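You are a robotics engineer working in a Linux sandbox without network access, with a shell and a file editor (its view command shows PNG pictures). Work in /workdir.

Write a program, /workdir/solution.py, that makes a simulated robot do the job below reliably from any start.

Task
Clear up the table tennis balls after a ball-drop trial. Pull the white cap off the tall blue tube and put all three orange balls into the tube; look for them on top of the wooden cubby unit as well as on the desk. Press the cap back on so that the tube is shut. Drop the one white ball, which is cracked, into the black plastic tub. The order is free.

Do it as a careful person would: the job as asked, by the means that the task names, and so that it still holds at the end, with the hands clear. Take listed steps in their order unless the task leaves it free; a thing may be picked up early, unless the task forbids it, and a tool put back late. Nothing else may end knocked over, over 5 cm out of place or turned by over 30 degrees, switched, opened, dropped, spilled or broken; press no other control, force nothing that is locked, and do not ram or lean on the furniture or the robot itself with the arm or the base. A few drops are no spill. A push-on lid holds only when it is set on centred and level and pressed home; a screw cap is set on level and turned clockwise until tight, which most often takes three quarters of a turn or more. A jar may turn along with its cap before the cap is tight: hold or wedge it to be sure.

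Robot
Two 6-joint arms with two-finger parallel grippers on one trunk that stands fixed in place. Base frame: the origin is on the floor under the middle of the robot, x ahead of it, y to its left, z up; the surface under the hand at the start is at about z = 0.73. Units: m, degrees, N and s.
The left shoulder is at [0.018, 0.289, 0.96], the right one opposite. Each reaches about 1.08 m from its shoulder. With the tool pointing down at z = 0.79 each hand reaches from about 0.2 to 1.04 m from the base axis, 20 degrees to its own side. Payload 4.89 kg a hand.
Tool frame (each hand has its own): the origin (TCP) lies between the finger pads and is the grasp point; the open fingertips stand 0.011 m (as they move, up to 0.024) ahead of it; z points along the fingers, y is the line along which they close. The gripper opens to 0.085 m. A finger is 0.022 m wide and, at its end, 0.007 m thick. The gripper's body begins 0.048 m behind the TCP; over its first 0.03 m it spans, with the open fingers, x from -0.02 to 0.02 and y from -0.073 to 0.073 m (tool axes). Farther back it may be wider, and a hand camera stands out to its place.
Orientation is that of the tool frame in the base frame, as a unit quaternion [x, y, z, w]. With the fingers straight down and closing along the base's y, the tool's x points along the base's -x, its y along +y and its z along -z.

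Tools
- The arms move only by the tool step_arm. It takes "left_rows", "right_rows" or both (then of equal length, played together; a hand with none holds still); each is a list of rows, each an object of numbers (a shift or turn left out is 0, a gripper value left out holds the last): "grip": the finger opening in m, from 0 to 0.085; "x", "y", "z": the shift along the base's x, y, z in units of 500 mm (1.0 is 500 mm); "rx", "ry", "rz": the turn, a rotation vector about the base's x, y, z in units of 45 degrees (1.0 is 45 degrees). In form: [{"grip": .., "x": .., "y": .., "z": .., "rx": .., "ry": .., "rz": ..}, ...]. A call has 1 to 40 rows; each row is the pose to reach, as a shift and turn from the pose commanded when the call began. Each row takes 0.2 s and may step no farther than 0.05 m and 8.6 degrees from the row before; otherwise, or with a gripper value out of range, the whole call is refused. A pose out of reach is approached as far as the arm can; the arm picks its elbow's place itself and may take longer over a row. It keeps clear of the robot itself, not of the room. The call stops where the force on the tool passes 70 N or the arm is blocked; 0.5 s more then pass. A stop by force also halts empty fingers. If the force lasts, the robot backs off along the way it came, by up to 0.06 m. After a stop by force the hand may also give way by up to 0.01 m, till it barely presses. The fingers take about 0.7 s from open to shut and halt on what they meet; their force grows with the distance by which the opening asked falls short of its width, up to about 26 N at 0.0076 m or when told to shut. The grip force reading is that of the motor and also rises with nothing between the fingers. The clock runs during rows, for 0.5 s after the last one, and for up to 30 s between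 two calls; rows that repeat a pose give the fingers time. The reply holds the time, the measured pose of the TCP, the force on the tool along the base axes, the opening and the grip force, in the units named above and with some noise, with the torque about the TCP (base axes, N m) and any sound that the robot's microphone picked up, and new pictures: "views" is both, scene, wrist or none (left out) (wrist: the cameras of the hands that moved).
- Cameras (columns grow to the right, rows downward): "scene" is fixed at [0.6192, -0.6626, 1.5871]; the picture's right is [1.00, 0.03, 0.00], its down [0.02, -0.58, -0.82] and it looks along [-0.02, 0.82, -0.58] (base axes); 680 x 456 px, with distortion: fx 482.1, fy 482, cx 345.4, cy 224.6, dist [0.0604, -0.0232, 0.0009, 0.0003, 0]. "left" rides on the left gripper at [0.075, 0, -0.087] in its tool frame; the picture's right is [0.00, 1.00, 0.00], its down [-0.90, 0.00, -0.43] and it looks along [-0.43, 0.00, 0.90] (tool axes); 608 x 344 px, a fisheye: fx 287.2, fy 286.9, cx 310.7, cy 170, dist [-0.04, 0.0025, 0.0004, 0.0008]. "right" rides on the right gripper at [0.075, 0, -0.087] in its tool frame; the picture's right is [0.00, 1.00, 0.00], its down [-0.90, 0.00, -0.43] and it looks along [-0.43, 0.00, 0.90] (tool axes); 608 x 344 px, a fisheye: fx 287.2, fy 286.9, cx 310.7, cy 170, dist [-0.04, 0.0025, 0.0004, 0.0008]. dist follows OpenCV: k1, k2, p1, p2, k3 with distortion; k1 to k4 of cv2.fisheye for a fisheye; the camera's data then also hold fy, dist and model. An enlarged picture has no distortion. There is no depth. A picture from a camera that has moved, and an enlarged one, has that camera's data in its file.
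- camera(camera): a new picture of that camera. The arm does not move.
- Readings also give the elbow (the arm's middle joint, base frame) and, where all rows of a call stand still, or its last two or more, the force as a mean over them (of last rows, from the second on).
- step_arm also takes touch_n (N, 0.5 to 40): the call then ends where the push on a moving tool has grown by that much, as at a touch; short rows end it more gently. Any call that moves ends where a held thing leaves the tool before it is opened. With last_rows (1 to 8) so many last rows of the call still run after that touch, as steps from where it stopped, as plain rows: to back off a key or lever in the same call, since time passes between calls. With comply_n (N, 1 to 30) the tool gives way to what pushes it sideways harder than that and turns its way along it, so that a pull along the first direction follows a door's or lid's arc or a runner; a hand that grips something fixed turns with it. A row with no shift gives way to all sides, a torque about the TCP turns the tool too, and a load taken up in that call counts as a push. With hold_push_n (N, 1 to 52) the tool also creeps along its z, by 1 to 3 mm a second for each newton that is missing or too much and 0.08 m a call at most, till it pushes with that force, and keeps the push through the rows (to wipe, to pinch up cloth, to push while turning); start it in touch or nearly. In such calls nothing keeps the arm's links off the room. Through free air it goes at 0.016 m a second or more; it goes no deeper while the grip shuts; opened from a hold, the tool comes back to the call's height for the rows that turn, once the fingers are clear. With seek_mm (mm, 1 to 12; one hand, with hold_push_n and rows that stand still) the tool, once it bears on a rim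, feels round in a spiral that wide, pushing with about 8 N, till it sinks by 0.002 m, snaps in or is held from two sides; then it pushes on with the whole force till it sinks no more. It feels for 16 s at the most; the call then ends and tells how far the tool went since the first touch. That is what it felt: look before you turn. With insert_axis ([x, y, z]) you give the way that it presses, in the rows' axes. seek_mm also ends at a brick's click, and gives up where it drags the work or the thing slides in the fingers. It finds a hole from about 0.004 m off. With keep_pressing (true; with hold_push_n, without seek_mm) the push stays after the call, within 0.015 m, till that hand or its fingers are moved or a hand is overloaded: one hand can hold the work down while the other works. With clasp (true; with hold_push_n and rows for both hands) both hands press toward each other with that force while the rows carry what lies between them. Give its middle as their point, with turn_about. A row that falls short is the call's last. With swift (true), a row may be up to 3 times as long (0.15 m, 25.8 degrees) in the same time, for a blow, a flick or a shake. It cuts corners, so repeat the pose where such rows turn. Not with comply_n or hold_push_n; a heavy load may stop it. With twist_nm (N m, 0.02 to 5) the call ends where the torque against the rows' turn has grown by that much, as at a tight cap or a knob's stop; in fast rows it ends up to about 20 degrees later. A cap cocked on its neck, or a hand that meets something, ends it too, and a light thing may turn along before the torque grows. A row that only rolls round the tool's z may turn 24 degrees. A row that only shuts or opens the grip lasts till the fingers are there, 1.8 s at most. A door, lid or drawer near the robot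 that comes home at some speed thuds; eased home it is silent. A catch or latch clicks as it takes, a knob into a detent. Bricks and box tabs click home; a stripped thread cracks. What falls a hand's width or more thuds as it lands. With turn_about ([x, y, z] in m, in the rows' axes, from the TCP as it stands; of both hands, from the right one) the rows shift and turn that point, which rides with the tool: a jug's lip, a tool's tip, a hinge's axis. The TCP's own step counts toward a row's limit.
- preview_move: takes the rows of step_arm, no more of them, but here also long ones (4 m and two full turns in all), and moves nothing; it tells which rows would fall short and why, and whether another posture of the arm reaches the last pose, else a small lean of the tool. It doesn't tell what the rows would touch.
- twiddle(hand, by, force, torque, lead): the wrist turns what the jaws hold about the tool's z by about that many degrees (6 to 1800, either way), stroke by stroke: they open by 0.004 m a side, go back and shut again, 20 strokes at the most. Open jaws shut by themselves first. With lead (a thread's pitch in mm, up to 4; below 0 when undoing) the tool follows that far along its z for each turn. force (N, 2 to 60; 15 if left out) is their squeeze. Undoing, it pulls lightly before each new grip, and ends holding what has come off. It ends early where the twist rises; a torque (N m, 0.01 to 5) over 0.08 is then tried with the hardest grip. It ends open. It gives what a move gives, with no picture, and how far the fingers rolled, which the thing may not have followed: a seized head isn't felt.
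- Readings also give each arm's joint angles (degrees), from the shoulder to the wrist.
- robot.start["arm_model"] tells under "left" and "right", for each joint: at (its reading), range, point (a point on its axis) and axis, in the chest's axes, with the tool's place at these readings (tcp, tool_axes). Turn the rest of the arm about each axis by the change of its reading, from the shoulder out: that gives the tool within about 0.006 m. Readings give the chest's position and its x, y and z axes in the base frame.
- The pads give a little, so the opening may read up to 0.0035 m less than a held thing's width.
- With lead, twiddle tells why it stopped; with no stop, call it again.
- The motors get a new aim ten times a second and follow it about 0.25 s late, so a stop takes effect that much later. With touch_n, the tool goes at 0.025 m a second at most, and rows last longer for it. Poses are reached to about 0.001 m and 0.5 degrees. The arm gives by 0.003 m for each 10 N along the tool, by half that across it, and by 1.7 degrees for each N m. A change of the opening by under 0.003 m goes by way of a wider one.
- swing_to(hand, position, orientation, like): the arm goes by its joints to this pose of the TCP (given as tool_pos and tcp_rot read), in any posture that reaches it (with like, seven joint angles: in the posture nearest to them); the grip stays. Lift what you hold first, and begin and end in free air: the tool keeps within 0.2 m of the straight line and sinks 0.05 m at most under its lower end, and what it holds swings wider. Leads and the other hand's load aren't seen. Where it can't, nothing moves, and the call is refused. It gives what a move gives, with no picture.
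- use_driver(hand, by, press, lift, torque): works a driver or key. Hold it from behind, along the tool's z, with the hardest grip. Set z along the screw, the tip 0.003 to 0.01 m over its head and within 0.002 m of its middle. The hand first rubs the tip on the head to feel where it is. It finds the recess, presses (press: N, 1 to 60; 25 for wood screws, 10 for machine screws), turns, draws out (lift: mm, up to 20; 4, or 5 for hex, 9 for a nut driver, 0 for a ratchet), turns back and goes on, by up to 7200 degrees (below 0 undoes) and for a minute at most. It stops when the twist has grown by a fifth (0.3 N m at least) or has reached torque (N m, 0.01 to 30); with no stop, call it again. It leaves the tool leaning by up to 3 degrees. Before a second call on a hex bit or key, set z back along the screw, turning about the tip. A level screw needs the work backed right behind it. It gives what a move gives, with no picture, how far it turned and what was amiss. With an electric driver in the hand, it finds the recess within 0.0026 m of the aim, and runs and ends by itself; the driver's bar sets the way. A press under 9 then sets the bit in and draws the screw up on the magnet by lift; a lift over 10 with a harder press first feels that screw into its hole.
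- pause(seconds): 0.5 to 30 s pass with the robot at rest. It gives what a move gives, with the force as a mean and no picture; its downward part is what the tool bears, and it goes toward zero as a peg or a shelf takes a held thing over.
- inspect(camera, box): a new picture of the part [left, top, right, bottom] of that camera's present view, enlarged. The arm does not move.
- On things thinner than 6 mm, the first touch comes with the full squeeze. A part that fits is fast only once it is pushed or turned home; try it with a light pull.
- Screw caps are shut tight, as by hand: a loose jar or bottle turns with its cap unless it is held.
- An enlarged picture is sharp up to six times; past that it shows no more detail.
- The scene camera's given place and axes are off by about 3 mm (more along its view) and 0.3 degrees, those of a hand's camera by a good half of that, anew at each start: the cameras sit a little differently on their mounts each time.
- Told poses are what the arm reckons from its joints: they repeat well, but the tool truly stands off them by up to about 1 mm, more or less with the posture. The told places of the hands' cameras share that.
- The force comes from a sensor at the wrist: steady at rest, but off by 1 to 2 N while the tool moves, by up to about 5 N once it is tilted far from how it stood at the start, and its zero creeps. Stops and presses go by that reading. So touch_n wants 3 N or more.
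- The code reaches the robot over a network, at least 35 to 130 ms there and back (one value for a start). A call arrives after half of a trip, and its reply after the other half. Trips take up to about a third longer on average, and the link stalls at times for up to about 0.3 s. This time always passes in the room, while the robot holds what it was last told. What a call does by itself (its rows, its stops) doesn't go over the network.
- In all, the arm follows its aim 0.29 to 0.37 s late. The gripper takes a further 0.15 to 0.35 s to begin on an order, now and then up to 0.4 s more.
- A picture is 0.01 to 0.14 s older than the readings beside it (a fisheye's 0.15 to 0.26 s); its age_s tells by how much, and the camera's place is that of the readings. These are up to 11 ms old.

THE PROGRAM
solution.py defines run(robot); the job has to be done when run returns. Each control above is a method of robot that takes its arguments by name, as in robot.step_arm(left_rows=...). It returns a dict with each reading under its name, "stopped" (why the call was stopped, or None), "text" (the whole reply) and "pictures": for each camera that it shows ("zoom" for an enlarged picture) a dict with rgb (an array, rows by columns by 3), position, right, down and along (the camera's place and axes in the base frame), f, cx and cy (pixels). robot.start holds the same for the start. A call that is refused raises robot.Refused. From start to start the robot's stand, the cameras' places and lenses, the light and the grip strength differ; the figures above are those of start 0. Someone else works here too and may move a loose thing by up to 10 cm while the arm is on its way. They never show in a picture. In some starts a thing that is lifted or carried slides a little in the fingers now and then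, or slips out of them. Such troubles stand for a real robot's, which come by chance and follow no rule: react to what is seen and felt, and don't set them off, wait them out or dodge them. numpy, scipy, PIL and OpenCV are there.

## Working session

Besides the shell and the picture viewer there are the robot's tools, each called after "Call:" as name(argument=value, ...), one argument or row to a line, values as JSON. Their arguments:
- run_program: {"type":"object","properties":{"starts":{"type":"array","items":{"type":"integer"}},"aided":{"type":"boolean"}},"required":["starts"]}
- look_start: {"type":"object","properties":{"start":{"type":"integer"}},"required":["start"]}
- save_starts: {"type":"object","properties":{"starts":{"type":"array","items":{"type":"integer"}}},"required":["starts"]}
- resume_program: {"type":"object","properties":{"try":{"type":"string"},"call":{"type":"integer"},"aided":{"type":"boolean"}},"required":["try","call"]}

Start 0 reads:
clock: 0.0
left_tool_pos: [0.3379, 0.1912, 1.3374]
left_tcp_rot: [0.0, 1.0, 0.001, -0.001]
left_contact_force: [0.0, 0.0, 0.0]
left_moment: [0.0, 0.0, 0.0]
left_opening: 0.0853
left_gripper_force: 0.0
left_joint angles: [17.7, -13.5, 0.0, 71.7, 58.2, 90.0, 17.7]
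left_elbow: [-0.0369, 0.4432, 1.373]
right_tool_pos: [0.348, -0.1719, 1.2853]
right_tcp_rot: [0.0, 1.0, 0.001, 0.0]
right_contact_force: [0.0, 0.0, 0.0]
right_moment: [0.0, 0.0, 0.0]
right_opening: 0.0853
right_gripper_force: 0.0
right_joint angles: [20.1, -14.2, 0.0, 80.9, 66.7, 89.9, 20.1]
right_elbow: [-0.0408, -0.4491, 1.372]
chest position: [-0.0, 0.0001, 0.9599]
chest axes: [[1.0, 0.0, 0.0], [0.0, 1.0, 0.0], [0.0, 0.0, 1.0]]
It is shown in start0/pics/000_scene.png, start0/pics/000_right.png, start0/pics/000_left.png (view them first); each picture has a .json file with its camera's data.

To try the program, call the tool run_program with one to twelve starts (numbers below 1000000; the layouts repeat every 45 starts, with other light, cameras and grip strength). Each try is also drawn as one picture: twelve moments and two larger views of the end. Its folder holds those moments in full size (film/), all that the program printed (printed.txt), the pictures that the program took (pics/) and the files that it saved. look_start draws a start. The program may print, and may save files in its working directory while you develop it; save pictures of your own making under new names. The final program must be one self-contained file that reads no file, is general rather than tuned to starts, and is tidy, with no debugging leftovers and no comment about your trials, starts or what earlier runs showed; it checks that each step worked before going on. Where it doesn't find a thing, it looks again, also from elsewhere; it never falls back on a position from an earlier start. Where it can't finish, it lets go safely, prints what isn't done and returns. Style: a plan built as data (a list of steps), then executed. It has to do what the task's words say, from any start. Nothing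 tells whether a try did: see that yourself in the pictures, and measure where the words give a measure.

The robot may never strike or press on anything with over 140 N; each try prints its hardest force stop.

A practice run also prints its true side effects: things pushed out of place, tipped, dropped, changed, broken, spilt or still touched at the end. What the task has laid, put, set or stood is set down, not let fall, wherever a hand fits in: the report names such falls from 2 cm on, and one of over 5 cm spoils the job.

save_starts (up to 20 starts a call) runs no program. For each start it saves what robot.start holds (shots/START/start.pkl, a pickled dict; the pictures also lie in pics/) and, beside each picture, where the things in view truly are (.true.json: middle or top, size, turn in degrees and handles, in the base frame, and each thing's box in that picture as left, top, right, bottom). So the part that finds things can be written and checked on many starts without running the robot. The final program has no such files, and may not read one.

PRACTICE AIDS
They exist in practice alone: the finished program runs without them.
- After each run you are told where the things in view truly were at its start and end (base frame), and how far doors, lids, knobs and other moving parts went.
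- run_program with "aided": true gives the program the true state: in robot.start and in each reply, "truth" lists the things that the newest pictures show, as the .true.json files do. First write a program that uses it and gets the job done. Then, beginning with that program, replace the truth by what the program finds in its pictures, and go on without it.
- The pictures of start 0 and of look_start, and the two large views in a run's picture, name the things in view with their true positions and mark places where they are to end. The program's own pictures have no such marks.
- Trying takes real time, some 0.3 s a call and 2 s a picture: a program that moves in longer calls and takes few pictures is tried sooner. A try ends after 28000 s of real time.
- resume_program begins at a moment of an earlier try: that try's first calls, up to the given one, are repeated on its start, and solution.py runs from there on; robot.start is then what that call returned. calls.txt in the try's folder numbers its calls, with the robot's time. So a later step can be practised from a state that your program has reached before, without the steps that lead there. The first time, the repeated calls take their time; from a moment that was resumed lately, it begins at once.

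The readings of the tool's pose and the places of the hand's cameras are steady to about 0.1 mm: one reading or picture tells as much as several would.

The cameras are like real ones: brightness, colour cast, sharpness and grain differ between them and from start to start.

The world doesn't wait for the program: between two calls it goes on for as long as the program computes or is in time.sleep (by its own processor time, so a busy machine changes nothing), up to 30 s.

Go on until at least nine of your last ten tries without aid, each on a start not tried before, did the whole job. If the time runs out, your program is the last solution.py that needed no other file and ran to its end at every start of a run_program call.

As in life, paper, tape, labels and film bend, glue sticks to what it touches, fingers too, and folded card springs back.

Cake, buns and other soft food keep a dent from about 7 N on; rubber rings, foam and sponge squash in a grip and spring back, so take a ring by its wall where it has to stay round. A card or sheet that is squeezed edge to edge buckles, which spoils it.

```bash
cd /workdir; ls -laR . | head -50; cat start0/pics/*.json; nproc; free -g; python3 -c "import cv2, scipy, numpy, sys; print(cv2.__version__, scipy.__version__, numpy.__version__, sys.version)"
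```

```text
.:
total 16
drwxr-xr-x  4 agent agent 4096 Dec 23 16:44 .
drwxr-xr-x 22 root  root  4096 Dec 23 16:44 ..
drwxr-xr-x  2 agent agent 4096 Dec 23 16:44 pics
drwxr-xr-x  3 agent agent 4096 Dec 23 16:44 start0

./pics:
total 8
drwxr-xr-x 2 agent agent 4096 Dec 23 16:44 .
drwxr-xr-x 4 agent agent 4096 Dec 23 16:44 ..

./start0:
total 12
drwxr-xr-x 3 agent agent 4096 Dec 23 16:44 .
drwxr-xr-x 4 agent agent 4096 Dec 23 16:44 ..
drwxr-xr-x 2 agent agent 4096 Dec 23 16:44 pics

./start0/pics:
total 920
drwxr-xr-x 2 agent agent   4096 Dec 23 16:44 .
drwxr-xr-x 3 agent agent   4096 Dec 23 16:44 ..
-rw-r--r-- 1 agent agent    271 Jan  1  1970 000_left.json
-rw-r--r-- 1 agent agent 276381 Jan  1  1970 000_left.png
-rw-r--r-- 1 agent agent    270 Jan  1  1970 000_right.json
-rw-r--r-- 1 agent agent 271214 Jan  1  1970 000_right.png
-rw-r--r-- 1 agent agent    276 Jan  1  1970 000_scene.json
-rw-r--r-- 1 agent agent 365028 Jan  1  1970 000_scene.png
{"position": [0.2635, 0.1899, 1.4246], "right": [-0.0002, 1.0, -0.0002], "down": [0.9037, 0.0002, 0.4279], "along": [0.4279, -0.0001, -0.9037], "f": 287.2, "cx": 310.7, "cy": 170.0, "fy": 286.9, "dist": [-0.04, 0.0025, 0.0004, 0.0008], "model": "fisheye", "age_s": 0.197}{"position": [0.2729, -0.1723, 1.3721], "right": [0.0007, 1.0, 0.0007], "down": [0.9034, -0.0009, 0.4287], "along": [0.4287, 0.0003, -0.9034], "f": 287.2, "cx": 310.7, "cy": 170.0, "fy": 286.9, "dist": [-0.04, 0.0025, 0.0004, 0.0008], "model": "fisheye", "age_s": 0.198}{"position": [0.6192, -0.6626, 1.5871], "right": [0.9995, 0.0301, 0.0], "down": [0.0173, -0.5768, -0.8167], "along": [-0.0245, 0.8163, -0.5771], "f": 482.1, "cx": 345.4, "cy": 224.6, "fy": 482.0, "dist": [0.0604, -0.0232, 0.0009, 0.0003, 0], "model": "radial", "age_s": 0.021}2
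               total        used        free      shared  buff/cache   available
Mem:               3           0           3           0           0           3
Swap:              0           0           0
4.12.0 1.16.1 2.3.5 3.13.15 (main, Aug  5 2026, 12:25:43) [GCC 15.3.0]
```

View /workdir/start0/pics/000_scene.png

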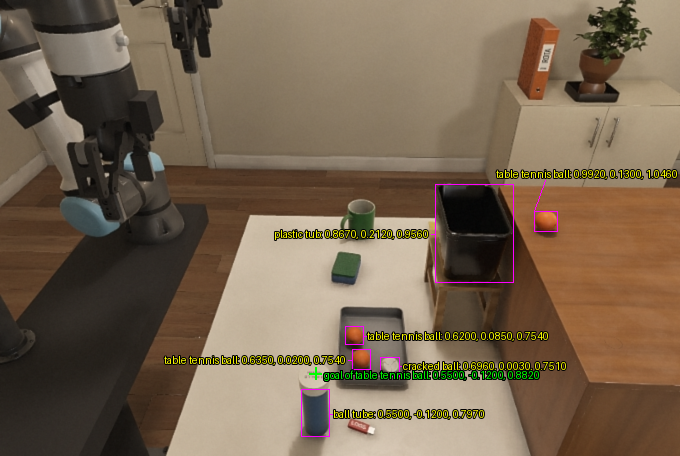

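View /workdir/start0/pics/000_right.png

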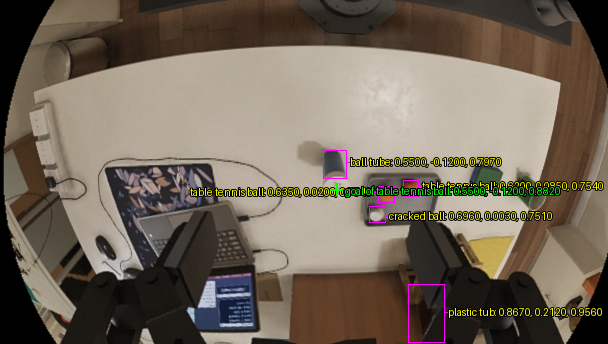

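View /workdir/start0/pics/000_left.png

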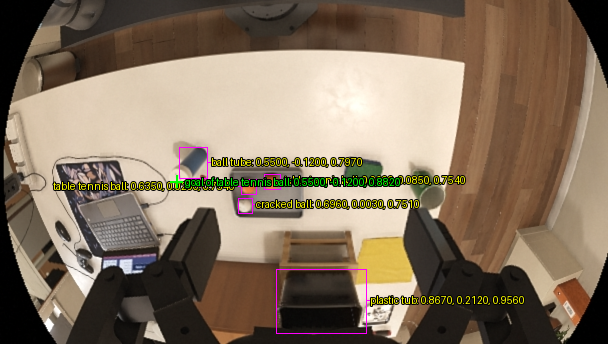

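Call:
save_starts(
  starts=[0,1,2,3,4,5,6,7,8,9,10,11,12,13,14,15,16,17,18,19],
)

```text
shots/0: start.pkl, pics/000_scene.true.json, pics/000_right.true.json, pics/000_left.true.json
shots/1: start.pkl, pics/000_scene.true.json, pics/000_right.true.json, pics/000_left.true.json
shots/2: start.pkl, pics/000_scene.true.json, pics/000_right.true.json, pics/000_left.true.json
shots/3: start.pkl, pics/000_scene.true.json, pics/000_right.true.json, pics/000_left.true.json
shots/4: start.pkl, pics/000_scene.true.json, pics/000_right.true.json, pics/000_left.true.json
shots/5: start.pkl, pics/000_scene.true.json, pics/000_right.true.json, pics/000_left.true.json
shots/6: start.pkl, pics/000_scene.true.json, pics/000_right.true.json, pics/000_left.true.json
shots/7: start.pkl, pics/000_scene.true.json, pics/000_right.true.json, pics/000_left.true.json
shots/8: start.pkl, pics/000_scene.true.json, pics/000_right.true.json, pics/000_left.true.json
shots/9: start.pkl, pics/000_scene.true.json, pics/000_right.true.json, pics/000_left.true.json
shots/10: start.pkl, pics/000_scene.true.json, pics/000_right.true.json, pics/000_left.true.json
shots/11: start.pkl, pics/000_scene.true.json, pics/000_right.true.json, pics/000_left.true.json
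shots/12: start.pkl, pics/000_scene.true.json, pics/000_right.true.json, pics/000_left.true.json
shots/13: start.pkl, pics/000_scene.true.json, pics/000_right.true.json, pics/000_left.true.json
shots/14: start.pkl, pics/000_scene.true.json, pics/000_right.true.json, pics/000_left.true.json
shots/15: start.pkl, pics/000_scene.true.json, pics/000_right.true.json, pics/000_left.true.json
shots/16: start.pkl, pics/000_scene.true.json, pics/000_right.true.json, pics/000_left.true.json
shots/17: start.pkl, pics/000_scene.true.json, pics/000_right.true.json, pics/000_left.true.json
shots/18: start.pkl, pics/000_scene.true.json, pics/000_right.true.json, pics/000_left.true.json
shots/19: start.pkl, pics/000_scene.true.json, pics/000_right.true.json, pics/000_left.true.json
```

```bash
cd /workdir; ls -R shots/0; for f in shots/0/pics/*.true.json; do echo $f; cat $f; echo; done; python3 -c "
import pickle
d=pickle.load(open('shots/0/start.pkl','rb'))
for k,v in d.items():
    if k=='pictures':
        for c,p in v.items(): print(c,{a:(b if a!='rgb' else b.shape) for a,b in p.items()})
    else: print(k,':',v)
"
```

```text
shots/0:
pics
start.pkl

shots/0/pics:
000_left.json
000_left.png
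000_left.true.json
000_right.json
000_right.png
000_right.true.json
000_scene.json
000_scene.png
000_scene.true.json
shots/0/pics/000_left.true.json
{"time_s": 0.0, "things": [{"name": "ball tube", "centre": [0.55, -0.12, 0.797], "size": [0.049, 0.049, 0.135], "yaw": -180.0, "tilt": 0, "foot_top_z": [0.73, 0.865], "box": [179, 147, 207, 178]}, {"name": "table tennis ball", "centre": [0.992, 0.13, 1.046], "size": [0.04, 0.04, 0.04], "yaw": 44.0, "tilt": 0, "foot_top_z": [1.026, 1.066]}, {"name": "table tennis ball", "centre": [0.62, 0.085, 0.754], "size": [0.04, 0.04, 0.04], "yaw": -15.0, "tilt": 0, "foot_top_z": [0.734, 0.774], "box": [264, 174, 280, 189]}, {"name": "table tennis ball", "centre": [0.635, 0.02, 0.754], "size": [0.04, 0.04, 0.04], "yaw": 179.0, "tilt": 0, "foot_top_z": [0.734, 0.774], "box": [241, 179, 256, 194]}, {"name": "cracked ball", "centre": [0.696, 0.003, 0.751], "size": [0.04, 0.04, 0.034], "yaw": -83.0, "tilt": 24, "foot_top_z": [0.726, 0.775], "box": [238, 198, 252, 213]}, {"name": "plastic tub", "centre": [0.867, 0.212, 0.956], "size": [0.136, 0.204, 0.136], "yaw": -180.0, "tilt": 0, "foot_top_z": [0.888, 1.024], "box": [276, 269, 366, 333]}]}
shots/0/pics/000_right.true.json
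{"time_s": 0.0, "things": [{"name": "ball tube", "centre": [0.55, -0.12, 0.797], "size": [0.049, 0.049, 0.135], "yaw": -180.0, "tilt": 0, "foot_top_z": [0.73, 0.865], "box": [323, 150, 346, 178]}, {"name": "table tennis ball", "centre": [0.992, 0.13, 1.046], "size": [0.04, 0.04, 0.04], "yaw": 44.0, "tilt": 0, "foot_top_z": [1.026, 1.066]}, {"name": "table tennis ball", "centre": [0.62, 0.085, 0.754], "size": [0.04, 0.04, 0.04], "yaw": -15.0, "tilt": 0, "foot_top_z": [0.734, 0.774], "box": [403, 180, 418, 196]}, {"name": "table tennis ball", "centre": [0.635, 0.02, 0.754], "size": [0.04, 0.04, 0.04], "yaw": 179.0, "tilt": 0, "foot_top_z": [0.734, 0.774], "box": [378, 186, 394, 202]}, {"name": "cracked ball", "centre": [0.696, 0.003, 0.751], "size": [0.04, 0.04, 0.034], "yaw": -83.0, "tilt": 24, "foot_top_z": [0.726, 0.775], "box": [369, 206, 385, 222]}, {"name": "plastic tub", "centre": [0.867, 0.212, 0.956], "size": [0.136, 0.204, 0.136], "yaw": -180.0, "tilt": 0, "foot_top_z": [0.888, 1.024], "box": [408, 284, 444, 342]}]}
shots/0/pics/000_scene.true.json
{"time_s": 0.0, "things": [{"name": "ball tube", "centre": [0.55, -0.12, 0.797], "size": [0.049, 0.049, 0.135], "yaw": -180.0, "tilt": 0, "foot_top_z": [0.73, 0.865], "box": [301, 389, 329, 436]}, {"name": "table tennis ball", "centre": [0.992, 0.13, 1.046], "size": [0.04, 0.04, 0.04], "yaw": 44.0, "tilt": 0, "foot_top_z": [1.026, 1.066], "box": [534, 211, 557, 231]}, {"name": "table tennis ball", "centre": [0.62, 0.085, 0.754], "size": [0.04, 0.04, 0.04], "yaw": -15.0, "tilt": 0, "foot_top_z": [0.734, 0.774], "box": [345, 326, 363, 344]}, {"name": "table tennis ball", "centre": [0.635, 0.02, 0.754], "size": [0.04, 0.04, 0.04], "yaw": 179.0, "tilt": 0, "foot_top_z": [0.734, 0.774], "box": [352, 349, 370, 369]}, {"name":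 "cracked ball", "centre": [0.696, 0.003, 0.751], "size": [0.04, 0.04, 0.034], "yaw": -83.0, "tilt": 24, "foot_top_z": [0.726, 0.775], "box": [380, 357, 399, 376]}, {"name": "plastic tub", "centre": [0.867, 0.212, 0.956], "size": [0.136, 0.204, 0.136], "yaw": -180.0, "tilt": 0, "foot_top_z": [0.888, 1.024], "box": [435, 184, 513, 282]}]}
stopped : None
text : clock: 0.0
left_tool_pos: [0.3379, 0.1912, 1.3374]
left_tcp_rot: [0.0, 1.0, 0.001, -0.001]
left_contact_force: [0.0, 0.0, 0.0]
left_moment: [0.0, 0.0, 0.0]
left_opening: 0.0853
left_gripper_force: 0.0
left_joint angles: [17.7, -13.5, 0.0, 71.7, 58.2, 90.0, 17.7]
left_elbow: [-0.0369, 0.4432, 1.373]
right_tool_pos: [0.348, -0.1719, 1.2853]
right_tcp_rot: [0.0, 1.0, 0.001, 0.0]
right_contact_force: [0.0, 0.0, 0.0]
right_moment: [0.0, 0.0, 0.0]
right_opening: 0.0853
right_gripper_force: 0.0
right_joint angles: [20.1, -14.2, 0.0, 80.9, 66.7, 89.9, 20.1]
right_elbow: [-0.0408, -0.4491, 1.372]
chest position: [-0.0, 0.0001, 0.9599]
chest axes: [[1.0, 0.0, 0.0], [0.0, 1.0, 0.0], [0.0, 0.0, 1.0]]
clock : 0.0
left_tool_pos : [0.3379, 0.1912, 1.3374]
left_tcp_rot : [0.0, 1.0, 0.001, -0.001]
left_contact_force : [0.0, 0.0, 0.0]
left_moment : [0.0, 0.0, 0.0]
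left_opening : 0.0853
left_gripper_force : 0.0
left_joint angles : [17.7, -13.5, 0.0, 71.7, 58.2, 90.0, 17.7]
left_elbow : [-0.0369, 0.4432, 1.373]
right_tool_pos : [0.348, -0.1719, 1.2853]
right_tcp_rot : [0.0, 1.0, 0.001, 0.0]
right_contact_force : [0.0, 0.0, 0.0]
right_moment : [0.0, 0.0, 0.0]
right_opening : 0.0853
right_gripper_force : 0.0
right_joint angles : [20.1, -14.2, 0.0, 80.9, 66.7, 89.9, 20.1]
right_elbow : [-0.0408, -0.4491, 1.372]
chest position : [-0.0, 0.0001, 0.9599]
chest axes : [[1.0, 0.0, 0.0], [0.0, 1.0, 0.0], [0.0, 0.0, 1.0]]
scene {'position': array([ 0.6192, -0.6626,  1.5871]), 'right': array([0.9995, 0.0301, 0.    ]), 'down': array([ 0.0173, -0.5768, -0.8167]), 'along': array([-0.0245,  0.8163, -0.5771]), 'f': 482.1, 'cx': 345.4, 'cy': 224.6, 'fy': 482.0, 'dist': array([ 0.0604, -0.0232,  0.0009,  0.0003,  0.    ]), 'model': 'radial', 'age_s': 0.021, 'rgb': (456, 680, 3)}
right {'position': array([ 0.2729, -0.1723,  1.3721]), 'right': array([7.e-04, 1.e+00, 7.e-04]), 'down': array([ 9.034e-01, -9.000e-04,  4.287e-01]), 'along': array([ 4.287e-01,  3.000e-04, -9.034e-01]), 'f': 287.2, 'cx': 310.7, 'cy': 170.0, 'fy': 286.9, 'dist': array([-0.04  ,  0.0025,  0.0004,  0.0008]), 'model': 'fisheye', 'age_s': 0.198, 'rgb': (344, 608, 3)}
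left {'position': array([0.2635, 0.1899, 1.4246]), 'right': array([-2.e-04,  1.e+00, -2.e-04]), 'down': array([9.037e-01, 2.000e-04, 4.279e-01]), 'along': array([ 4.279e-01, -1.000e-04, -9.037e-01]), 'f': 287.2, 'cx': 310.7, 'cy': 170.0, 'fy': 286.9, 'dist': array([-0.04  ,  0.0025,  0.0004,  0.0008]), 'model': 'fisheye', 'age_s': 0.197, 'rgb': (344, 608, 3)}
arm_model : {'left': {'at': [17.66, -13.48, 0.0, 71.75, 58.2, 90.04, 17.68], 'range': [[-170.0, 170.0], [-95.0, 112.0], [0.0, 0.0], [2.0, 164.0], [-66.0, 273.0], [-170.0, 170.0], [-175.0, 175.0]], 'point': [[0.06, 0.42, 0.0], [0.0181, 0.2885, 0.0], [0.0181, 0.2885, 0.0], [-0.0365, 0.4434, 0.4133], [0.2812, 0.3422, 0.6194], [0.2427, 0.2212, 0.6194], [0.3379, 0.191, 0.5193]], 'axis': [[0.0, 0.0, -1.0], [0.3033, 0.9529, 0.0], [0.0, 0.0, 0.0], [0.3033, 0.9529, 0.0], [-0.3033, -0.9529, 0.0], [0.9529, -0.3033, -0.0013], [0.0011, -0.0011, 1.0]], 'slides': [False, False, False, False, False, False, False], 'tcp': [0.3377, 0.1911, 0.3773], 'tool_axes': [[-1.0, -0.0005, 0.0011], [-0.0005, 1.0, 0.0011], [-0.0011, 0.0011, -1.0]]}, 'right': {'at': [20.06, -14.25, 0.0, 80.93, 66.73, 89.9, 20.08], 'range': [[-170.0, 170.0], [-95.0, 112.0], [0.0, 0.0], [2.0, 164.0], [-66.0, 273.0], [-170.0, 170.0], [-175.0, 175.0]], 'point': [[0.06, -0.42, 0.0], [0.0127, -0.2904, 0.0], [0.0127, -0.2904, 0.0], [-0.0406, -0.4493, 0.4119], [0.2975, -0.3258, 0.5671], [0.2539, -0.2065, 0.5671], [0.3479, -0.1721, 0.4672]], 'axis': [[0.0, 0.0, 1.0], [-0.3429, 0.9394, 0.0], [0.0, 0.0, 0.0], [-0.3429, 0.9394, 0.0], [0.3429, -0.9394, 0.0], [-0.9394, -0.3429, -0.0009], [0.0002, 0.002, -1.0]], 'slides': [False, False, False, False, False, False, False], 'tcp': [0.3479, -0.1718, 0.3251], 'tool_axes': [[-1.0, 0.0005, -0.0002], [0.0005, 1.0, 0.002], [0.0002, 0.002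, -1.0]]}}
```

Call:
save_starts(
  starts=[20,21,22,23,24,25,26,27,28,29],
)

```text
shots/20: start.pkl, pics/000_scene.true.json, pics/000_right.true.json, pics/000_left.true.json
shots/21: start.pkl, pics/000_scene.true.json, pics/000_right.true.json, pics/000_left.true.json
shots/22: start.pkl, pics/000_scene.true.json, pics/000_right.true.json, pics/000_left.true.json
shots/23: start.pkl, pics/000_scene.true.json, pics/000_right.true.json, pics/000_left.true.json
shots/24: start.pkl, pics/000_scene.true.json, pics/000_right.true.json, pics/000_left.true.json
shots/25: start.pkl, pics/000_scene.true.json, pics/000_right.true.json, pics/000_left.true.json
shots/26: start.pkl, pics/000_scene.true.json, pics/000_right.true.json, pics/000_left.true.json
shots/27: start.pkl, pics/000_scene.true.json, pics/000_right.true.json, pics/000_left.true.json
shots/28: start.pkl, pics/000_scene.true.json, pics/000_right.true.json, pics/000_left.true.json
shots/29: start.pkl, pics/000_scene.true.json, pics/000_right.true.json, pics/000_left.true.json
```

```bash
cd /workdir; mkdir -p dev; cat > dev/tab.py <<'E'
import pickle, json, glob, os, sys
import numpy as np
for s in sorted(int(x) for x in os.listdir('shots')):
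    d=pickle.load(open(f'shots/{s}/start.pkl','rb'))
    t=json.load(open(f'shots/{s}/pics/000_scene.true.json'))['things']
    print(s,'L',d['left_tool_pos'],'R',d['right_tool_pos'],'cam',d['pictures']['scene']['position'],d['pictures']['scene']['along'],'chest',d['chest position'])
    for x in t:
        print('    ',x['name'],x['centre'],x['size'],x['yaw'],x['tilt'],x['foot_top_z'],x.get('box'), {k:v for k,v in x.items() if k not in ('name','centre','size','yaw','tilt','foot_top_z','box')} or '')
E
python3 dev/tab.py | head -150
```

```text
0 L [0.3379, 0.1912, 1.3374] R [0.348, -0.1719, 1.2853] cam [ 0.6192 -0.6626  1.5871] [-0.0245  0.8163 -0.5771] chest [-0.0, 0.0001, 0.9599]
     ball tube [0.55, -0.12, 0.797] [0.049, 0.049, 0.135] -180.0 0 [0.73, 0.865] [301, 389, 329, 436] 
     table tennis ball [0.992, 0.13, 1.046] [0.04, 0.04, 0.04] 44.0 0 [1.026, 1.066] [534, 211, 557, 231] 
     table tennis ball [0.62, 0.085, 0.754] [0.04, 0.04, 0.04] -15.0 0 [0.734, 0.774] [345, 326, 363, 344] 
     table tennis ball [0.635, 0.02, 0.754] [0.04, 0.04, 0.04] 179.0 0 [0.734, 0.774] [352, 349, 370, 369] 
     cracked ball [0.696, 0.003, 0.751] [0.04, 0.04, 0.034] -83.0 24 [0.726, 0.775] [380, 357, 399, 376] 
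     plastic tub [0.867, 0.212, 0.956] [0.136, 0.204, 0.136] -180.0 0 [0.888, 1.024] [435, 184, 513, 282] 
1 L [0.4847, 0.2816, 1.221] R [0.359, -0.1469, 1.2876] cam [1.0637 0.4228 1.7373] [-0.5381 -0.3237 -0.7782] chest [-0.0001, -0.0001, 0.9598]
     ball tube [0.5, -0.07, 0.797] [0.049, 0.049, 0.135] -180.0 0 [0.73, 0.865] [293, 219, 312, 247] 
     table tennis ball [0.942, 0.18, 1.046] [0.04, 0.04, 0.04] 44.0 0 [1.026, 1.066] [251, 356, 274, 381] 
     table tennis ball [0.57, 0.135, 0.754] [0.04, 0.04, 0.04] -15.0 0 [0.734, 0.774] [341, 275, 354, 289] 
     table tennis ball [0.585, 0.07, 0.754] [0.04, 0.04, 0.04] 179.0 0 [0.734, 0.774] [319, 269, 333, 283] 
     cracked ball [0.646, 0.053, 0.751] [0.04, 0.04, 0.034] -83.0 24 [0.726, 0.775] [302, 283, 316, 296] 
     plastic tub [0.817, 0.262, 0.956] [0.136, 0.204, 0.136] -180.0 0 [0.888, 1.024] [281, 291, 399, 405] 
     ball tube cap [0.5, -0.07, 0.868] [0.056, 0.056, 0.022] -180.0 0 [0.857, 0.879] [291, 204, 310, 223] 
2 L [0.422, 0.2167, 1.2567] R [0.3556, -0.1542, 1.2947] cam [ 0.933  -0.4583  1.6661] [-0.4026  0.6185 -0.6748] chest [0.0001, -0.0001, 0.9601]
     ball tube [0.5, -0.12, 0.797] [0.049, 0.049, 0.135] -180.0 0 [0.73, 0.865] [222, 380, 258, 428] 
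     table tennis ball [0.942, 0.13, 1.046] [0.04, 0.04, 0.04] 44.0 0 [1.026, 1.066] [564, 305, 596, 335] 
     table tennis ball [0.57, 0.085, 0.754] [0.04, 0.04, 0.04] -15.0 0 [0.734, 0.774] [328, 334, 349, 356] 
     table tennis ball [0.585, 0.02, 0.754] [0.04, 0.04, 0.04] 179.0 0 [0.734, 0.774] [316, 362, 337, 384] 
     cracked ball [0.646, 0.003, 0.751] [0.04, 0.04, 0.034] -83.0 24 [0.726, 0.775] [338, 385, 360, 408] 
     plastic tub [0.817, 0.212, 0.956] [0.136, 0.204, 0.136] -180.0 0 [0.888, 1.024] [448, 215, 568, 359] 
     ball tube cap [0.5, -0.12, 0.868] [0.056, 0.056, 0.022] -180.0 0 [0.857, 0.879] [215, 353, 252, 391] 
3 L [0.507, 0.2383, 1.2214] R [0.3579, -0.1495, 1.278] cam [ 1.3222 -0.0858  1.6271] [-0.7427  0.2192 -0.6327] chest [-0.0, -0.0002, 0.96]
     ball tube [0.55, -0.12, 0.797] [0.049, 0.049, 0.135] -180.0 0 [0.73, 0.865] [207, 295, 240, 344] 
     table tennis ball [0.992, 0.13, 1.046] [0.04, 0.04, 0.04] 44.0 0 [1.026, 1.066] [425, 381, 459, 416] 
     table tennis ball [0.62, 0.085, 0.754] [0.04, 0.04, 0.04] -15.0 0 [0.734, 0.774] [321, 321, 341, 340] 
     table tennis ball [0.635, 0.02, 0.754] [0.04, 0.04, 0.04] 179.0 0 [0.734, 0.774] [292, 333, 311, 353] 
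     cracked ball [0.696, 0.003, 0.751] [0.04, 0.04, 0.034] -83.0 24 [0.726, 0.775] [289, 360, 310, 381] 
     plastic tub [0.867, 0.212, 0.956] [0.136, 0.204, 0.136] -180.0 0 [0.888, 1.024] [380, 277, 537, 385] 
4 L [0.336, 0.1943, 1.3201] R [0.3794, -0.0813, 1.2919] cam [0.4483 1.1688 1.7078] [ 0.1366 -0.842  -0.5219] chest [-0.0, -0.0001, 0.9602]
     ball tube [0.5, -0.07, 0.797] [0.049, 0.049, 0.135] 180.0 0 [0.73, 0.865] [394, 261, 416, 305] 
     table tennis ball [0.942, 0.18, 1.046] [0.04, 0.04, 0.04] 44.0 0 [1.026, 1.066] [173, 221, 194, 241] 
     table tennis ball [0.57, 0.135, 0.754] [0.04, 0.04, 0.04] -15.0 0 [0.734, 0.774] [358, 335, 375, 353] 
     table tennis ball [0.585, 0.07, 0.754] [0.04, 0.04, 0.04] 179.0 0 [0.734, 0.774] [355, 316, 372, 333] 
     cracked ball [0.646, 0.053, 0.751] [0.04, 0.04, 0.034] -83.0 24 [0.726, 0.775] [331, 310, 348, 325] 
     plastic tub [0.817, 0.262, 0.956] [0.136, 0.204, 0.136] 180.0 0 [0.888, 1.024] [181, 240, 276, 355] 
     ball tube cap [0.5, -0.07, 0.868] [0.056, 0.056, 0.022] 180.0 0 [0.857, 0.879] [395, 244, 419, 264] 
5 L [0.3514, 0.1657, 1.2799] R [0.3717, -0.109, 1.2864] cam [ 0.9067 -0.3598  1.7519] [-0.3911  0.5276 -0.7541] chest [-0.0002, 0.0001, 0.9601]
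     ball tube [0.5, -0.12, 0.797] [0.049, 0.049, 0.135] 180.0 0 [0.73, 0.865] [223, 381, 258, 422] 
     table tennis ball [0.942, 0.13, 1.046] [0.04, 0.04, 0.04] 44.0 0 [1.026, 1.066] [564, 344, 597, 375] 
     table tennis ball [0.57, 0.085, 0.754] [0.04, 0.04, 0.04] -15.0 0 [0.734, 0.774] [331, 332, 351, 353] 
     table tennis ball [0.585, 0.02, 0.754] [0.04, 0.04, 0.04] 179.0 0 [0.734, 0.774] [316, 361, 337, 382] 
     cracked ball [0.646, 0.003, 0.751] [0.04, 0.04, 0.034] -83.0 24 [0.726, 0.775] [336, 386, 358, 409] 
     plastic tub [0.817, 0.212, 0.956] [0.136, 0.204, 0.136] 180.0 0 [0.888, 1.024] [449, 229, 579, 380] 
     ball tube cap [0.5, -0.12, 0.868] [0.056, 0.056, 0.022] 180.0 0 [0.857, 0.879] [216, 356, 252, 393] 
6 L [0.4503, 0.149, 1.221] R [0.5026, -0.2497, 1.221] cam [0.8406 0.7499 1.485 ] [-0.1453 -0.8437 -0.5167] chest [0.0001, 0.0001, 0.9601]
     ball tube [0.55, -0.12, 0.797] [0.049, 0.049, 0.135] 180.0 0 [0.73, 0.865] [403, 264, 432, 320] 
     table tennis ball [0.992, 0.13, 1.046] [0.04, 0.04, 0.04] 44.0 0 [1.026, 1.066] [129, 268, 163, 300] 
     table tennis ball [0.62, 0.085, 0.754] [0.04, 0.04, 0.04] -15.0 0 [0.734, 0.774] [398, 370, 421, 395] 
     table tennis ball [0.635, 0.02, 0.754] [0.04, 0.04, 0.04] 179.0 0 [0.734, 0.774] [380, 345, 402, 368] 
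     cracked ball [0.696, 0.003, 0.751] [0.04, 0.04, 0.034] -83.0 24 [0.726, 0.775] [344, 343, 367, 366] 
     plastic tub [0.867, 0.212, 0.956] [0.136, 0.204, 0.136] 180.0 0 [0.888, 1.024] [188, 276, 314, 458] 
     ball tube cap [0.55, -0.12, 0.868] [0.056, 0.056, 0.022] 180.0 0 [0.857, 0.879] [404, 242, 434, 268] 
7 L [0.333, 0.1992, 1.3492] R [0.439, -0.1784, 1.2478] cam [0.8563 0.6006 1.7156] [-0.2955 -0.5548 -0.7777] chest [-0.0001, -0.0001, 0.9601]
     ball tube [0.5, -0.07, 0.797] [0.049, 0.049, 0.135] 180.0 0 [0.73, 0.865] [337, 210, 353, 240] 
     table tennis ball [0.942, 0.18, 1.046] [0.04, 0.04, 0.04] 44.0 0 [1.026, 1.066] [178, 305, 203, 328] 
     table tennis ball [0.57, 0.135, 0.754] [0.04, 0.04, 0.04] -15.0 0 [0.734, 0.774] [350, 284, 365, 299] 
     table tennis ball [0.585, 0.07, 0.754] [0.04, 0.04, 0.04] 179.0 0 [0.734, 0.774] [334, 268, 349, 283] 
     cracked ball [0.646, 0.053, 0.751] [0.04, 0.04, 0.034] -83.0 24 [0.726, 0.775] [311, 273, 325, 287] 
     plastic tub [0.817, 0.262, 0.956] [0.136, 0.204, 0.136] 180.0 0 [0.888, 1.024] [225, 276, 329, 408] 
     ball tube cap [0.5, -0.07, 0.868] [0.056, 0.056, 0.022] 180.0 0 [0.857, 0.879] [335, 194, 355, 213] 
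8 L [0.3526, 0.1621, 1.3131] R [0.4424, -0.1697, 1.2524] cam [ 0.9999 -0.6703  1.9441] [-0.3522  0.6232 -0.6982] chest [0.0001, -0.0001, 0.9599]
     ball tube [0.5, -0.12, 0.797] [0.049, 0.049, 0.135] 180.0 0 [0.73, 0.865] [259, 356, 286, 394] 
     table tennis ball [0.942, 0.13, 1.046] [0.04, 0.04, 0.04] 44.0 0 [1.026, 1.066] [519, 284, 542, 306] 
     table tennis ball [0.57, 0.085, 0.754] [0.04, 0.04, 0.04] -15.0 0 [0.734, 0.774] [338, 316, 355, 334] 
     table tennis ball [0.585, 0.02, 0.754] [0.04, 0.04, 0.04] 179.0 0 [0.734, 0.774] [330, 338, 347, 356] 
     cracked ball [0.646, 0.003, 0.751] [0.04, 0.04, 0.034] -83.0 24 [0.726, 0.775] [349, 356, 367, 374] 
     plastic tub [0.817, 0.212, 0.956] [0.136, 0.204, 0.136] 180.0 0 [0.888, 1.024] [435, 214, 525, 328] 
     ball tube cap [0.5, -0.12, 0.868] [0.056, 0.056, 0.022] 180.0 0 [0.857, 0.879] [256, 335, 284, 364] 
9 L [0.3505, 0.1664, 1.2937] R [0.5296, -0.2727, 1.2211] cam [ 0.9255 -0.6586  1.5258] [-0.311   0.808  -0.5004] chest [-0.0, 0.0001, 0.96]
     ball tube [0.55, -0.12, 0.797] [0.049, 0.049, 0.135] 180.0 0 [0.73, 0.865] [237, 387, 272, 447] 
     table tennis ball [0.992, 0.13, 1.046] [0.04, 0.04, 0.04] 44.0 0 [1.026, 1.066] [551, 251, 578, 276] 
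     table tennis ball [0.62, 0.085, 0.754] [0.04, 0.04, 0.04] -15.0 0 [0.734, 0.774] [327, 347, 348, 367] 
     table tennis ball [0.635, 0.02, 0.754] [0.04, 0.04, 0.04] 179.0 0 [0.734, 0.774] [322, 371, 343, 393] 
     cracked ball [0.696, 0.003, 0.751] [0.04, 0.04, 0.034] -83.0 24 [0.726, 0.775] [349, 387, 370, 409] 
     plastic tub [0.867, 0.212, 0.956] [0.136, 0.204, 0.136] 180.0 0 [0.888, 1.024] [443, 208, 532, 328] 
     ball tube cap [0.55, -0.12, 0.868] [0.056, 0.056, 0.022] 180.0 0 [0.857, 0.879] [233, 361, 269, 396] 
10 L [0.4261, 0.2084, 1.275] R [0.3689, -0.1198, 1.2991] cam [0.5959 1.2067 1.6378] [ 0.0347 -0.8817 -0.4706] chest [0.0001, -0.0002, 0.9601]
     ball tube [0.5, -0.07, 0.797] [0.049, 0.049, 0.135] 180.0 0 [0.73, 0.865] [393, 264, 415, 310] 
     table tennis ball [0.942, 0.18, 1.046] [0.04, 0.04, 0.04] 44.0 0 [1.026, 1.066] [179, 230, 201, 251] 
     table tennis ball [0.57, 0.135, 0.754] [0.04, 0.04, 0.04] -15.0 0 [0.734, 0.774] [367, 339, 385, 357] 
     table tennis ball [0.585, 0.07, 0.754] [0.04, 0.04, 0.04] 179.0 0 [0.734, 0.774] [361, 321, 378, 338] 
     cracked ball [0.646, 0.053, 0.751] [0.04, 0.04, 0.034] -83.0 24 [0.726, 0.775] [335, 317, 352, 334] 
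     plastic tub [0.817, 0.262, 0.956] [0.136, 0.204, 0.136] 180.0 0 [0.888, 1.024] [199, 247, 288, 363] 
11 L [0.3552, 0.156, 1.2756] R [0.4358, -0.1876, 1.2639] cam [0.9815 0.6594 2.0495] [-0.3076 -0.4892 -0.8162] chest [-0.0001, 0.0, 0.96]
     ball tube [0.5, -0.12, 0.797] [0.049, 0.049, 0.135] 180.0 0 [0.73, 0.865] [338, 208, 358, 239] 
     table tennis ball [0.942, 0.13, 1.046] [0.04, 0.04, 0.04] 44.0 0 [1.026, 1.066] [207, 322, 229, 345] 
     table tennis ball [0.57, 0.085, 0.754] [0.04, 0.04, 0.04] -15.0 0 [0.734, 0.774] [360, 288, 376, 304] 
     table tennis ball [0.585, 0.02, 0.754] [0.04, 0.04, 0.04] 179.0 0 [0.734, 0.774] [341, 272, 357, 288] 
     cracked ball [0.646, 0.003, 0.751] [0.04, 0.04, 0.034] -83.0 24 [0.726, 0.775] [317, 278, 332, 294] 
     plastic tub [0.817, 0.212, 0.956] [0.136, 0.204, 0.136] 180.0 0 [0.888, 1.024] [247, 288, 353, 414] 
     ball tube cap [0.5, -0.12, 0.868] [0.056, 0.056, 0.022] 180.0 0 [0.857, 0.879] [336, 191, 358, 212] 
12 L [0.4481, 0.1561, 1.221] R [0.3686, -0.1217, 1.2495] cam [0.7591 0.7494 1.6205] [-0.0518 -0.7798 -0.6239] chest [0.0, 0.0, 0.9601]
     ball tube [0.55, -0.12, 0.797] [0.049, 0.049, 0.135] -180.0 0 [0.73, 0.865] [407, 256, 437, 309] 
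     table tennis ball [0.992, 0.13, 1.046] [0.04, 0.04, 0.04] 44.0 0 [1.026, 1.066] [125, 268, 158, 298] 
     table tennis ball [0.62, 0.085, 0.754] [0.04, 0.04, 0.04] -15.0 0 [0.734, 0.774] [388, 365, 411, 389] 
     table tennis ball [0.635, 0.02, 0.754] [0.04, 0.04, 0.04] 179.0 0 [0.734, 0.774] [375, 337, 398, 360] 
     cracked ball [0.696, 0.003, 0.751] [0.04, 0.04, 0.034] -83.0 24 [0.726, 0.775] [341, 332, 362, 354] 
     plastic tub [0.867, 0.212, 0.956] [0.136, 0.204, 0.136] -180.0 0 [0.888, 1.024] [170, 281, 286, 458] 
     ball tube cap [0.55, -0.12, 0.868] [0.056, 0.056, 0.022] -180.0 0 [0.857, 0.879] [410, 235, 440, 263] 
13 L [0.3515, 0.1638, 1.3197] R [0.3609, -0.1432, 1.2676] cam [0.8235 0.598  1.7495] [-0.2327 -0.5672 -0.79  ] chest [-0.0001, -0.0, 0.9602]
     ball tube [0.5, -0.07, 0.797] [0.049, 0.049, 0.135] -180.0 0 [0.73, 0.865] [353, 214, 370, 243] 
     table tennis ball [0.942, 0.18, 1.046] [0.04, 0.04, 0.04] 44.0 0 [1.026, 1.066] [189, 302, 212, 325] 
     table tennis ball [0.57, 0.135, 0.754] [0.04, 0.04, 0.04] -15.0 0 [0.734, 0.774] [361, 290, 376, 304] 
     table tennis ball [0.585, 0.07, 0.754] [0.04, 0.04, 0.04] 179.0 0 [0.734, 0.774] [346, 272, 361, 287] 
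     cracked ball [0.646, 0.053, 0.751] [0.04, 0.04, 0.034] -83.0 24 [0.726, 0.775] [323, 274, 338, 289] 
     plastic tub [0.817, 0.262, 0.956] [0.136, 0.204, 0.136] -180.0 0 [0.888, 1.024] [235, 279, 332, 409] 
     ball tube cap [0.5, -0.07, 0.868] [0.056, 0.056, 0.022] -180.0 0 [0.857, 0.879] [352, 197, 373, 218] 
14 L [0.4498, 0.1509, 1.2434] R [0.3712, -0.1135, 1.2737] cam [0.8248 0.8072 1.5075] [-0.16   -0.8494 -0.5029] chest [-0.0001, -0.0001, 0.96]
     ball tube [0.5, -0.12, 0.797] [0.049, 0.049, 0.135] -180.0 0 [0.73, 0.865] [407, 269, 436, 326] 
     table tennis ball [0.942, 0.13, 1.046] [0.04, 0.04, 0.04] 44.0 0 [1.026, 1.066] [144, 271, 177, 302] 
     table tennis ball [0.57, 0.085, 0.754] [0.04, 0.04, 0.04] -15.0 0 [0.734, 0.774] [403, 375, 428, 400] 
     table tennis ball [0.585, 0.02, 0.754] [0.04, 0.04, 0.04] 179.0 0 [0.734, 0.774] [385, 351, 408, 374] 
     cracked ball [0.646, 0.003, 0.751] [0.04, 0.04, 0.034] -83.0 24 [0.726, 0.775] [349, 350, 372, 372] 
     plastic tub [0.817, 0.212, 0.956] [0.136, 0.204, 0.136] -180.0 0 [0.888, 1.024] [208, 279, 328, 458] 
     ball tube cap [0.5, -0.12, 0.868] [0.056, 0.056, 0.022] -180.0 0 [0.857, 0.879] [408, 248, 438, 274] 
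15 L [0.3585, 0.1477, 1.2861] R [0.3499, -0.1665, 1.319] cam [0.6072 0.8637 1.5283] [ 0.0639 -0.8653 -0.4971] chest [-0.0001, -0.0002, 0.9598]
     ball tube [0.55, -0.12, 0.797] [0.049, 0.049, 0.135] -180.0 0 [0.73, 0.865] [395, 281, 423, 336] 
     table tennis ball [0.992, 0.13, 1.046] [0.04, 0.04, 0.04] 44.0 0 [1.026, 1.066] [106, 240, 135, 268] 
     table tennis ball [0.62, 0.085, 0.754] [0.04, 0.04, 0.04] -15.0 0 [0.734, 0.774] [358, 379, 381, 403] 
     table tennis ball [0.635, 0.02, 0.754] [0.04, 0.04, 0.04] 179.0 0 [0.734, 0.774] [352, 353, 374, 376] 
     cracked ball [0.696, 0.003, 0.751] [0.04, 0.04, 0.034] -83.0 24 [0.726, 0.775] [319, 347, 341, 367] 
     plastic tub [0.867, 0.212, 0.956] [0.136, 0.204, 0.136] -180.0 0 [0.888, 1.024] [116, 263, 250, 426] 
16 L [0.3536, 0.1596, 1.3016] R [0.3639, -0.1329, 1.3173] cam [0.8256 0.8648 1.4795] [-0.1949 -0.876  -0.4412] chest [-0.0, -0.0, 0.9601]
     ball tube [0.5, -0.07, 0.797] [0.049, 0.049, 0.135] 180.0 0 [0.73, 0.865] [387, 287, 413, 340] 
     table tennis ball [0.942, 0.18, 1.046] [0.04, 0.04, 0.04] 44.0 0 [1.026, 1.066] [140, 285, 172, 315] 
     table tennis ball [0.57, 0.135, 0.754] [0.04, 0.04, 0.04] -15.0 0 [0.734, 0.774] [385, 384, 408, 408] 
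     table tennis ball [0.585, 0.07, 0.754] [0.04, 0.04, 0.04] 179.0 0 [0.734, 0.774] [367, 362, 389, 384] 
     cracked ball [0.646, 0.053, 0.751] [0.04, 0.04, 0.034] -83.0 24 [0.726, 0.775] [334, 362, 355, 383] 
     plastic tub [0.817, 0.262, 0.956] [0.136, 0.204, 0.136] 180.0 0 [0.888, 1.024] [200, 292, 314, 458] 
17 L [0.3611, 0.1414, 1.2974] R [0.4312, -0.1959, 1.2511] cam [ 0.5617 -0.6408  1.5637] [-0.0171  0.8204 -0.5715] chest [0.0001, 0.0, 0.96]
     ball tube [0.5, -0.12, 0.797] [0.049, 0.049, 0.135] 180.0 0 [0.73, 0.865] [304, 388, 332, 435] 
     table tennis ball [0.942, 0.13, 1.046] [0.04, 0.04, 0.04] 44.0 0 [1.026, 1.066] [535, 208, 557, 229] 
     table tennis ball [0.57, 0.085, 0.754] [0.04, 0.04, 0.04] -15.0 0 [0.734, 0.774] [346, 325, 364, 343] 
     table tennis ball [0.585, 0.02, 0.754] [0.04, 0.04, 0.04] 179.0 0 [0.734, 0.774] [353, 347, 372, 367] 
     cracked ball [0.646, 0.003, 0.751] [0.04, 0.04, 0.034] -83.0 24 [0.726, 0.775] [381, 354, 401, 373] 
     plastic tub [0.817, 0.212, 0.956] [0.136, 0.204, 0.136] 180.0 0 [0.888, 1.024] [434, 182, 513, 279] 
     ball tube cap [0.5, -0.12, 0.868] [0.056, 0.056, 0.022] 180.0 0 [0.857, 0.879] [300, 361, 332, 396] 
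18 L [0.4136, 0.2317, 1.2607] R [0.3548, -0.1571, 1.3193] cam [ 0.7516 -0.5872  1.6793] [-0.1667  0.7272 -0.6659] chest [0.0, 0.0001, 0.96]
     ball tube [0.55, -0.12, 0.797] [0.049, 0.049, 0.135] -180.0 0 [0.73, 0.865] [280, 395, 310, 439] 
     table tennis ball [0.992, 0.13, 1.046] [0.04, 0.04, 0.04] 44.0 0 [1.026, 1.066] [567, 239, 593, 263] 
     table tennis ball [0.62, 0.085, 0.754] [0.04, 0.04, 0.04] -15.0 0 [0.734, 0.774] [347, 328, 366, 347] 
     table tennis ball [0.635, 0.02, 0.754] [0.04, 0.04, 0.04] 179.0 0 [0.734, 0.774] [347, 354, 367, 375] 
     cracked ball [0.696, 0.003, 0.751] [0.04, 0.04, 0.034] -83.0 24 [0.726, 0.775] [376, 368, 396, 390] 
     plastic tub [0.867, 0.212, 0.956] [0.136, 0.204, 0.136] -180.0 0 [0.888, 1.024] [458, 185, 540, 305] 
19 L [0.4177, 0.2246, 1.2679] R [0.3752, -0.0987, 1.2952] cam [0.8434 0.8554 1.5109] [-0.1992 -0.8522 -0.4838] chest [-0.0001, -0.0001, 0.96]
     ball tube [0.5, -0.07, 0.797] [0.049, 0.049, 0.135] 180.0 0 [0.73, 0.865] [392, 276, 418, 329] 
     table tennis ball [0.942, 0.18, 1.046] [0.04, 0.04, 0.04] 44.0 0 [1.026, 1.066] [144, 283, 176, 313] 
     table tennis ball [0.57, 0.135, 0.754] [0.04, 0.04, 0.04] -15.0 0 [0.734, 0.774] [391, 376, 414, 399] Exception ignored on flushing sys.stdout:
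BrokenPipeError: [Errno 32] Broken pipe
```

```bash
cd /workdir; python3 dev/tab.py | grep -A6 -E '^2[0-9] ' | grep -E '^2|tube \[|tub \[' | cut -c1-150; cat > dev/mont.py <<'E'
import pickle, sys, cv2, numpy as np
cam=sys.argv[1]; ss=[int(x) for x in sys.argv[3:]]
ims=[]
for s in ss:
    d=pickle.load(open(f'shots/{s}/start.pkl','rb'))
    im=d['pictures'][cam]['rgb'][:,:,::-1].copy()
    cv2.putText(im,str(s),(5,20),0,0.7,(0,255,255),2)
    ims.append(im)
h=max(i.shape[0] for i in ims); w=max(i.shape[1] for i in ims)
ims=[np.pad(i,((0,h-i.shape[0]),(0,w-i.shape[1]),(0,0))) for i in ims]
while len(ims)%3: ims.append(ims[0]*0)
cv2.imwrite(sys.argv[2],np.vstack([np.hstack(ims[i:i+3]) for i in range(0,len(ims),3)]))
E
python3 dev/mont.py scene dev/m1.png 1 2 3 4 5 6 7 8 9
```

```text
20 L [0.3403, 0.1865, 1.3003] R [0.4518, -0.1456, 1.2207] cam [0.9036 1.0716 1.722 ] [-0.2256 -0.8142 -0.535 ] chest [0.0, -0.0, 0.9601]
     ball tube [0.5, -0.12, 0.797] [0.049, 0.049, 0.135] 180.0 0 [0.73, 0.865] [362, 253, 383, 295] 
     plastic tub [0.817, 0.212, 0.956] [0.136, 0.204, 0.136] 180.0 0 [0.888, 1.024] [222, 265, 311, 393] 
21 L [0.358, 0.1495, 1.2996] R [0.4289, -0.2008, 1.2589] cam [1.0156 1.0255 1.6954] [-0.2909 -0.8071 -0.5138] chest [-0.0001, 0.0001, 0.9598]
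     ball tube [0.55, -0.12, 0.797] [0.049, 0.049, 0.135] 180.0 0 [0.73, 0.865] [354, 260, 375, 304] 
     plastic tub [0.867, 0.212, 0.956] [0.136, 0.204, 0.136] 180.0 0 [0.888, 1.024] [217, 277, 316, 414] 
22 L [0.3496, 0.1677, 1.3053] R [0.3609, -0.1428, 1.2644] cam [0.9427 0.7826 1.5078] [-0.3404 -0.7834 -0.5201] chest [-0.0, 0.0001, 0.9601]
     ball tube [0.5, -0.07, 0.797] [0.049, 0.049, 0.135] -180.0 0 [0.73, 0.865] [363, 255, 386, 304] 
     plastic tub [0.817, 0.262, 0.956] [0.136, 0.204, 0.136] -180.0 0 [0.888, 1.024] [213, 281, 346, 458] 
23 L [0.352, 0.164, 1.2866] R [0.4441, -0.1655, 1.243] cam [0.8584 0.7756 1.5128] [-0.2509 -0.8136 -0.5246] chest [-0.0, 0.0002, 0.9599]
     ball tube [0.5, -0.12, 0.797] [0.049, 0.049, 0.135] 180.0 0 [0.73, 0.865] [373, 257, 399, 311] 
     plastic tub [0.817, 0.212, 0.956] [0.136, 0.204, 0.136] 180.0 0 [0.888, 1.024] [183, 277, 312, 458] 
24 L [0.4187, 0.2235, 1.2641] R [0.3797, -0.0798, 1.2677] cam [0.2457 0.7742 1.5438] [ 0.3916 -0.7572 -0.5228] chest [0.0, 0.0, 0.9603]
     ball tube [0.5, -0.07, 0.797] [0.049, 0.049, 0.135] 180.0 0 [0.73, 0.865] [413, 301, 443, 356] 
     plastic tub [0.817, 0.262, 0.956] [0.136, 0.204, 0.136] 180.0 0 [0.888, 1.024] [83, 234, 234, 385] 
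25 L [0.4157, 0.2272, 1.2747] R [0.3725, -0.1092, 1.3015] cam [0.9124 1.0823 1.7057] [-0.2129 -0.8402 -0.4988] chest [0.0, -0.0, 0.9602]
     ball tube [0.5, -0.12, 0.797] [0.049, 0.049, 0.135] 180.0 0 [0.73, 0.865] [379, 268, 401, 312] 
     plastic tub [0.817, 0.212, 0.956] [0.136, 0.204, 0.136] 180.0 0 [0.888, 1.024] [239, 279, 328, 407] 
26 L [0.3354, 0.1952, 1.3049] R [0.447, -0.158, 1.2468] cam [ 0.9563 -0.6435  1.9579] [-0.3163  0.6304 -0.7089] chest [-0.0001, -0.0001, 0.9601]
     ball tube [0.5, -0.07, 0.797] [0.049, 0.049, 0.135] 180.0 0 [0.73, 0.865] [264, 357, 289, 394] 
     plastic tub [0.817, 0.262, 0.956] [0.136, 0.204, 0.136] 180.0 0 [0.888, 1.024] [435, 209, 521, 321] 
27 L [0.5111, 0.2308, 1.2206] R [0.4391, -0.1795, 1.242] cam [1.3307 0.092  1.5424] [-0.8182  0.0153 -0.5747] chest [-0.0, -0.0001, 0.96]
     ball tube [0.5, -0.12, 0.797] [0.049, 0.049, 0.135] -180.0 0 [0.73, 0.865] [214, 275, 246, 329] 
     plastic tub [0.817, 0.212, 0.956] [0.136, 0.204, 0.136] -180.0 0 [0.888, 1.024] [351, 292, 517, 375] 
28 L [0.4191, 0.2217, 1.2565] R [0.362, -0.1397, 1.2635] cam [ 0.5255 -0.4199  1.745 ] [ 0.0317  0.6456 -0.7631] chest [0.0001, 0.0, 0.96]
     ball tube [0.5, -0.07, 0.797] [0.049, 0.049, 0.135] -180.0 0 [0.73, 0.865] [312, 396, 338, 425] 
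     plastic tub [0.817, 0.262, 0.956] [0.136, 0.204, 0.136] -180.0 0 [0.888, 1.024] [430, 161, 513, 266] 
29 L [0.3667, 0.127, 1.3181] R [0.4286, -0.2025, 1.2764] cam [0.7332 1.0807 1.6957] [-0.0688 -0.8437 -0.5323] chest [0.0002, -0.0001, 0.9601]
     ball tube [0.5, -0.12, 0.797] [0.049, 0.049, 0.135] 180.0 0 [0.73, 0.865] [389, 254, 411, 299] 
     plastic tub [0.817, 0.212, 0.956] [0.136, 0.204, 0.136] 180.0 0 [0.888, 1.024] [216, 255, 298, 380] 
```

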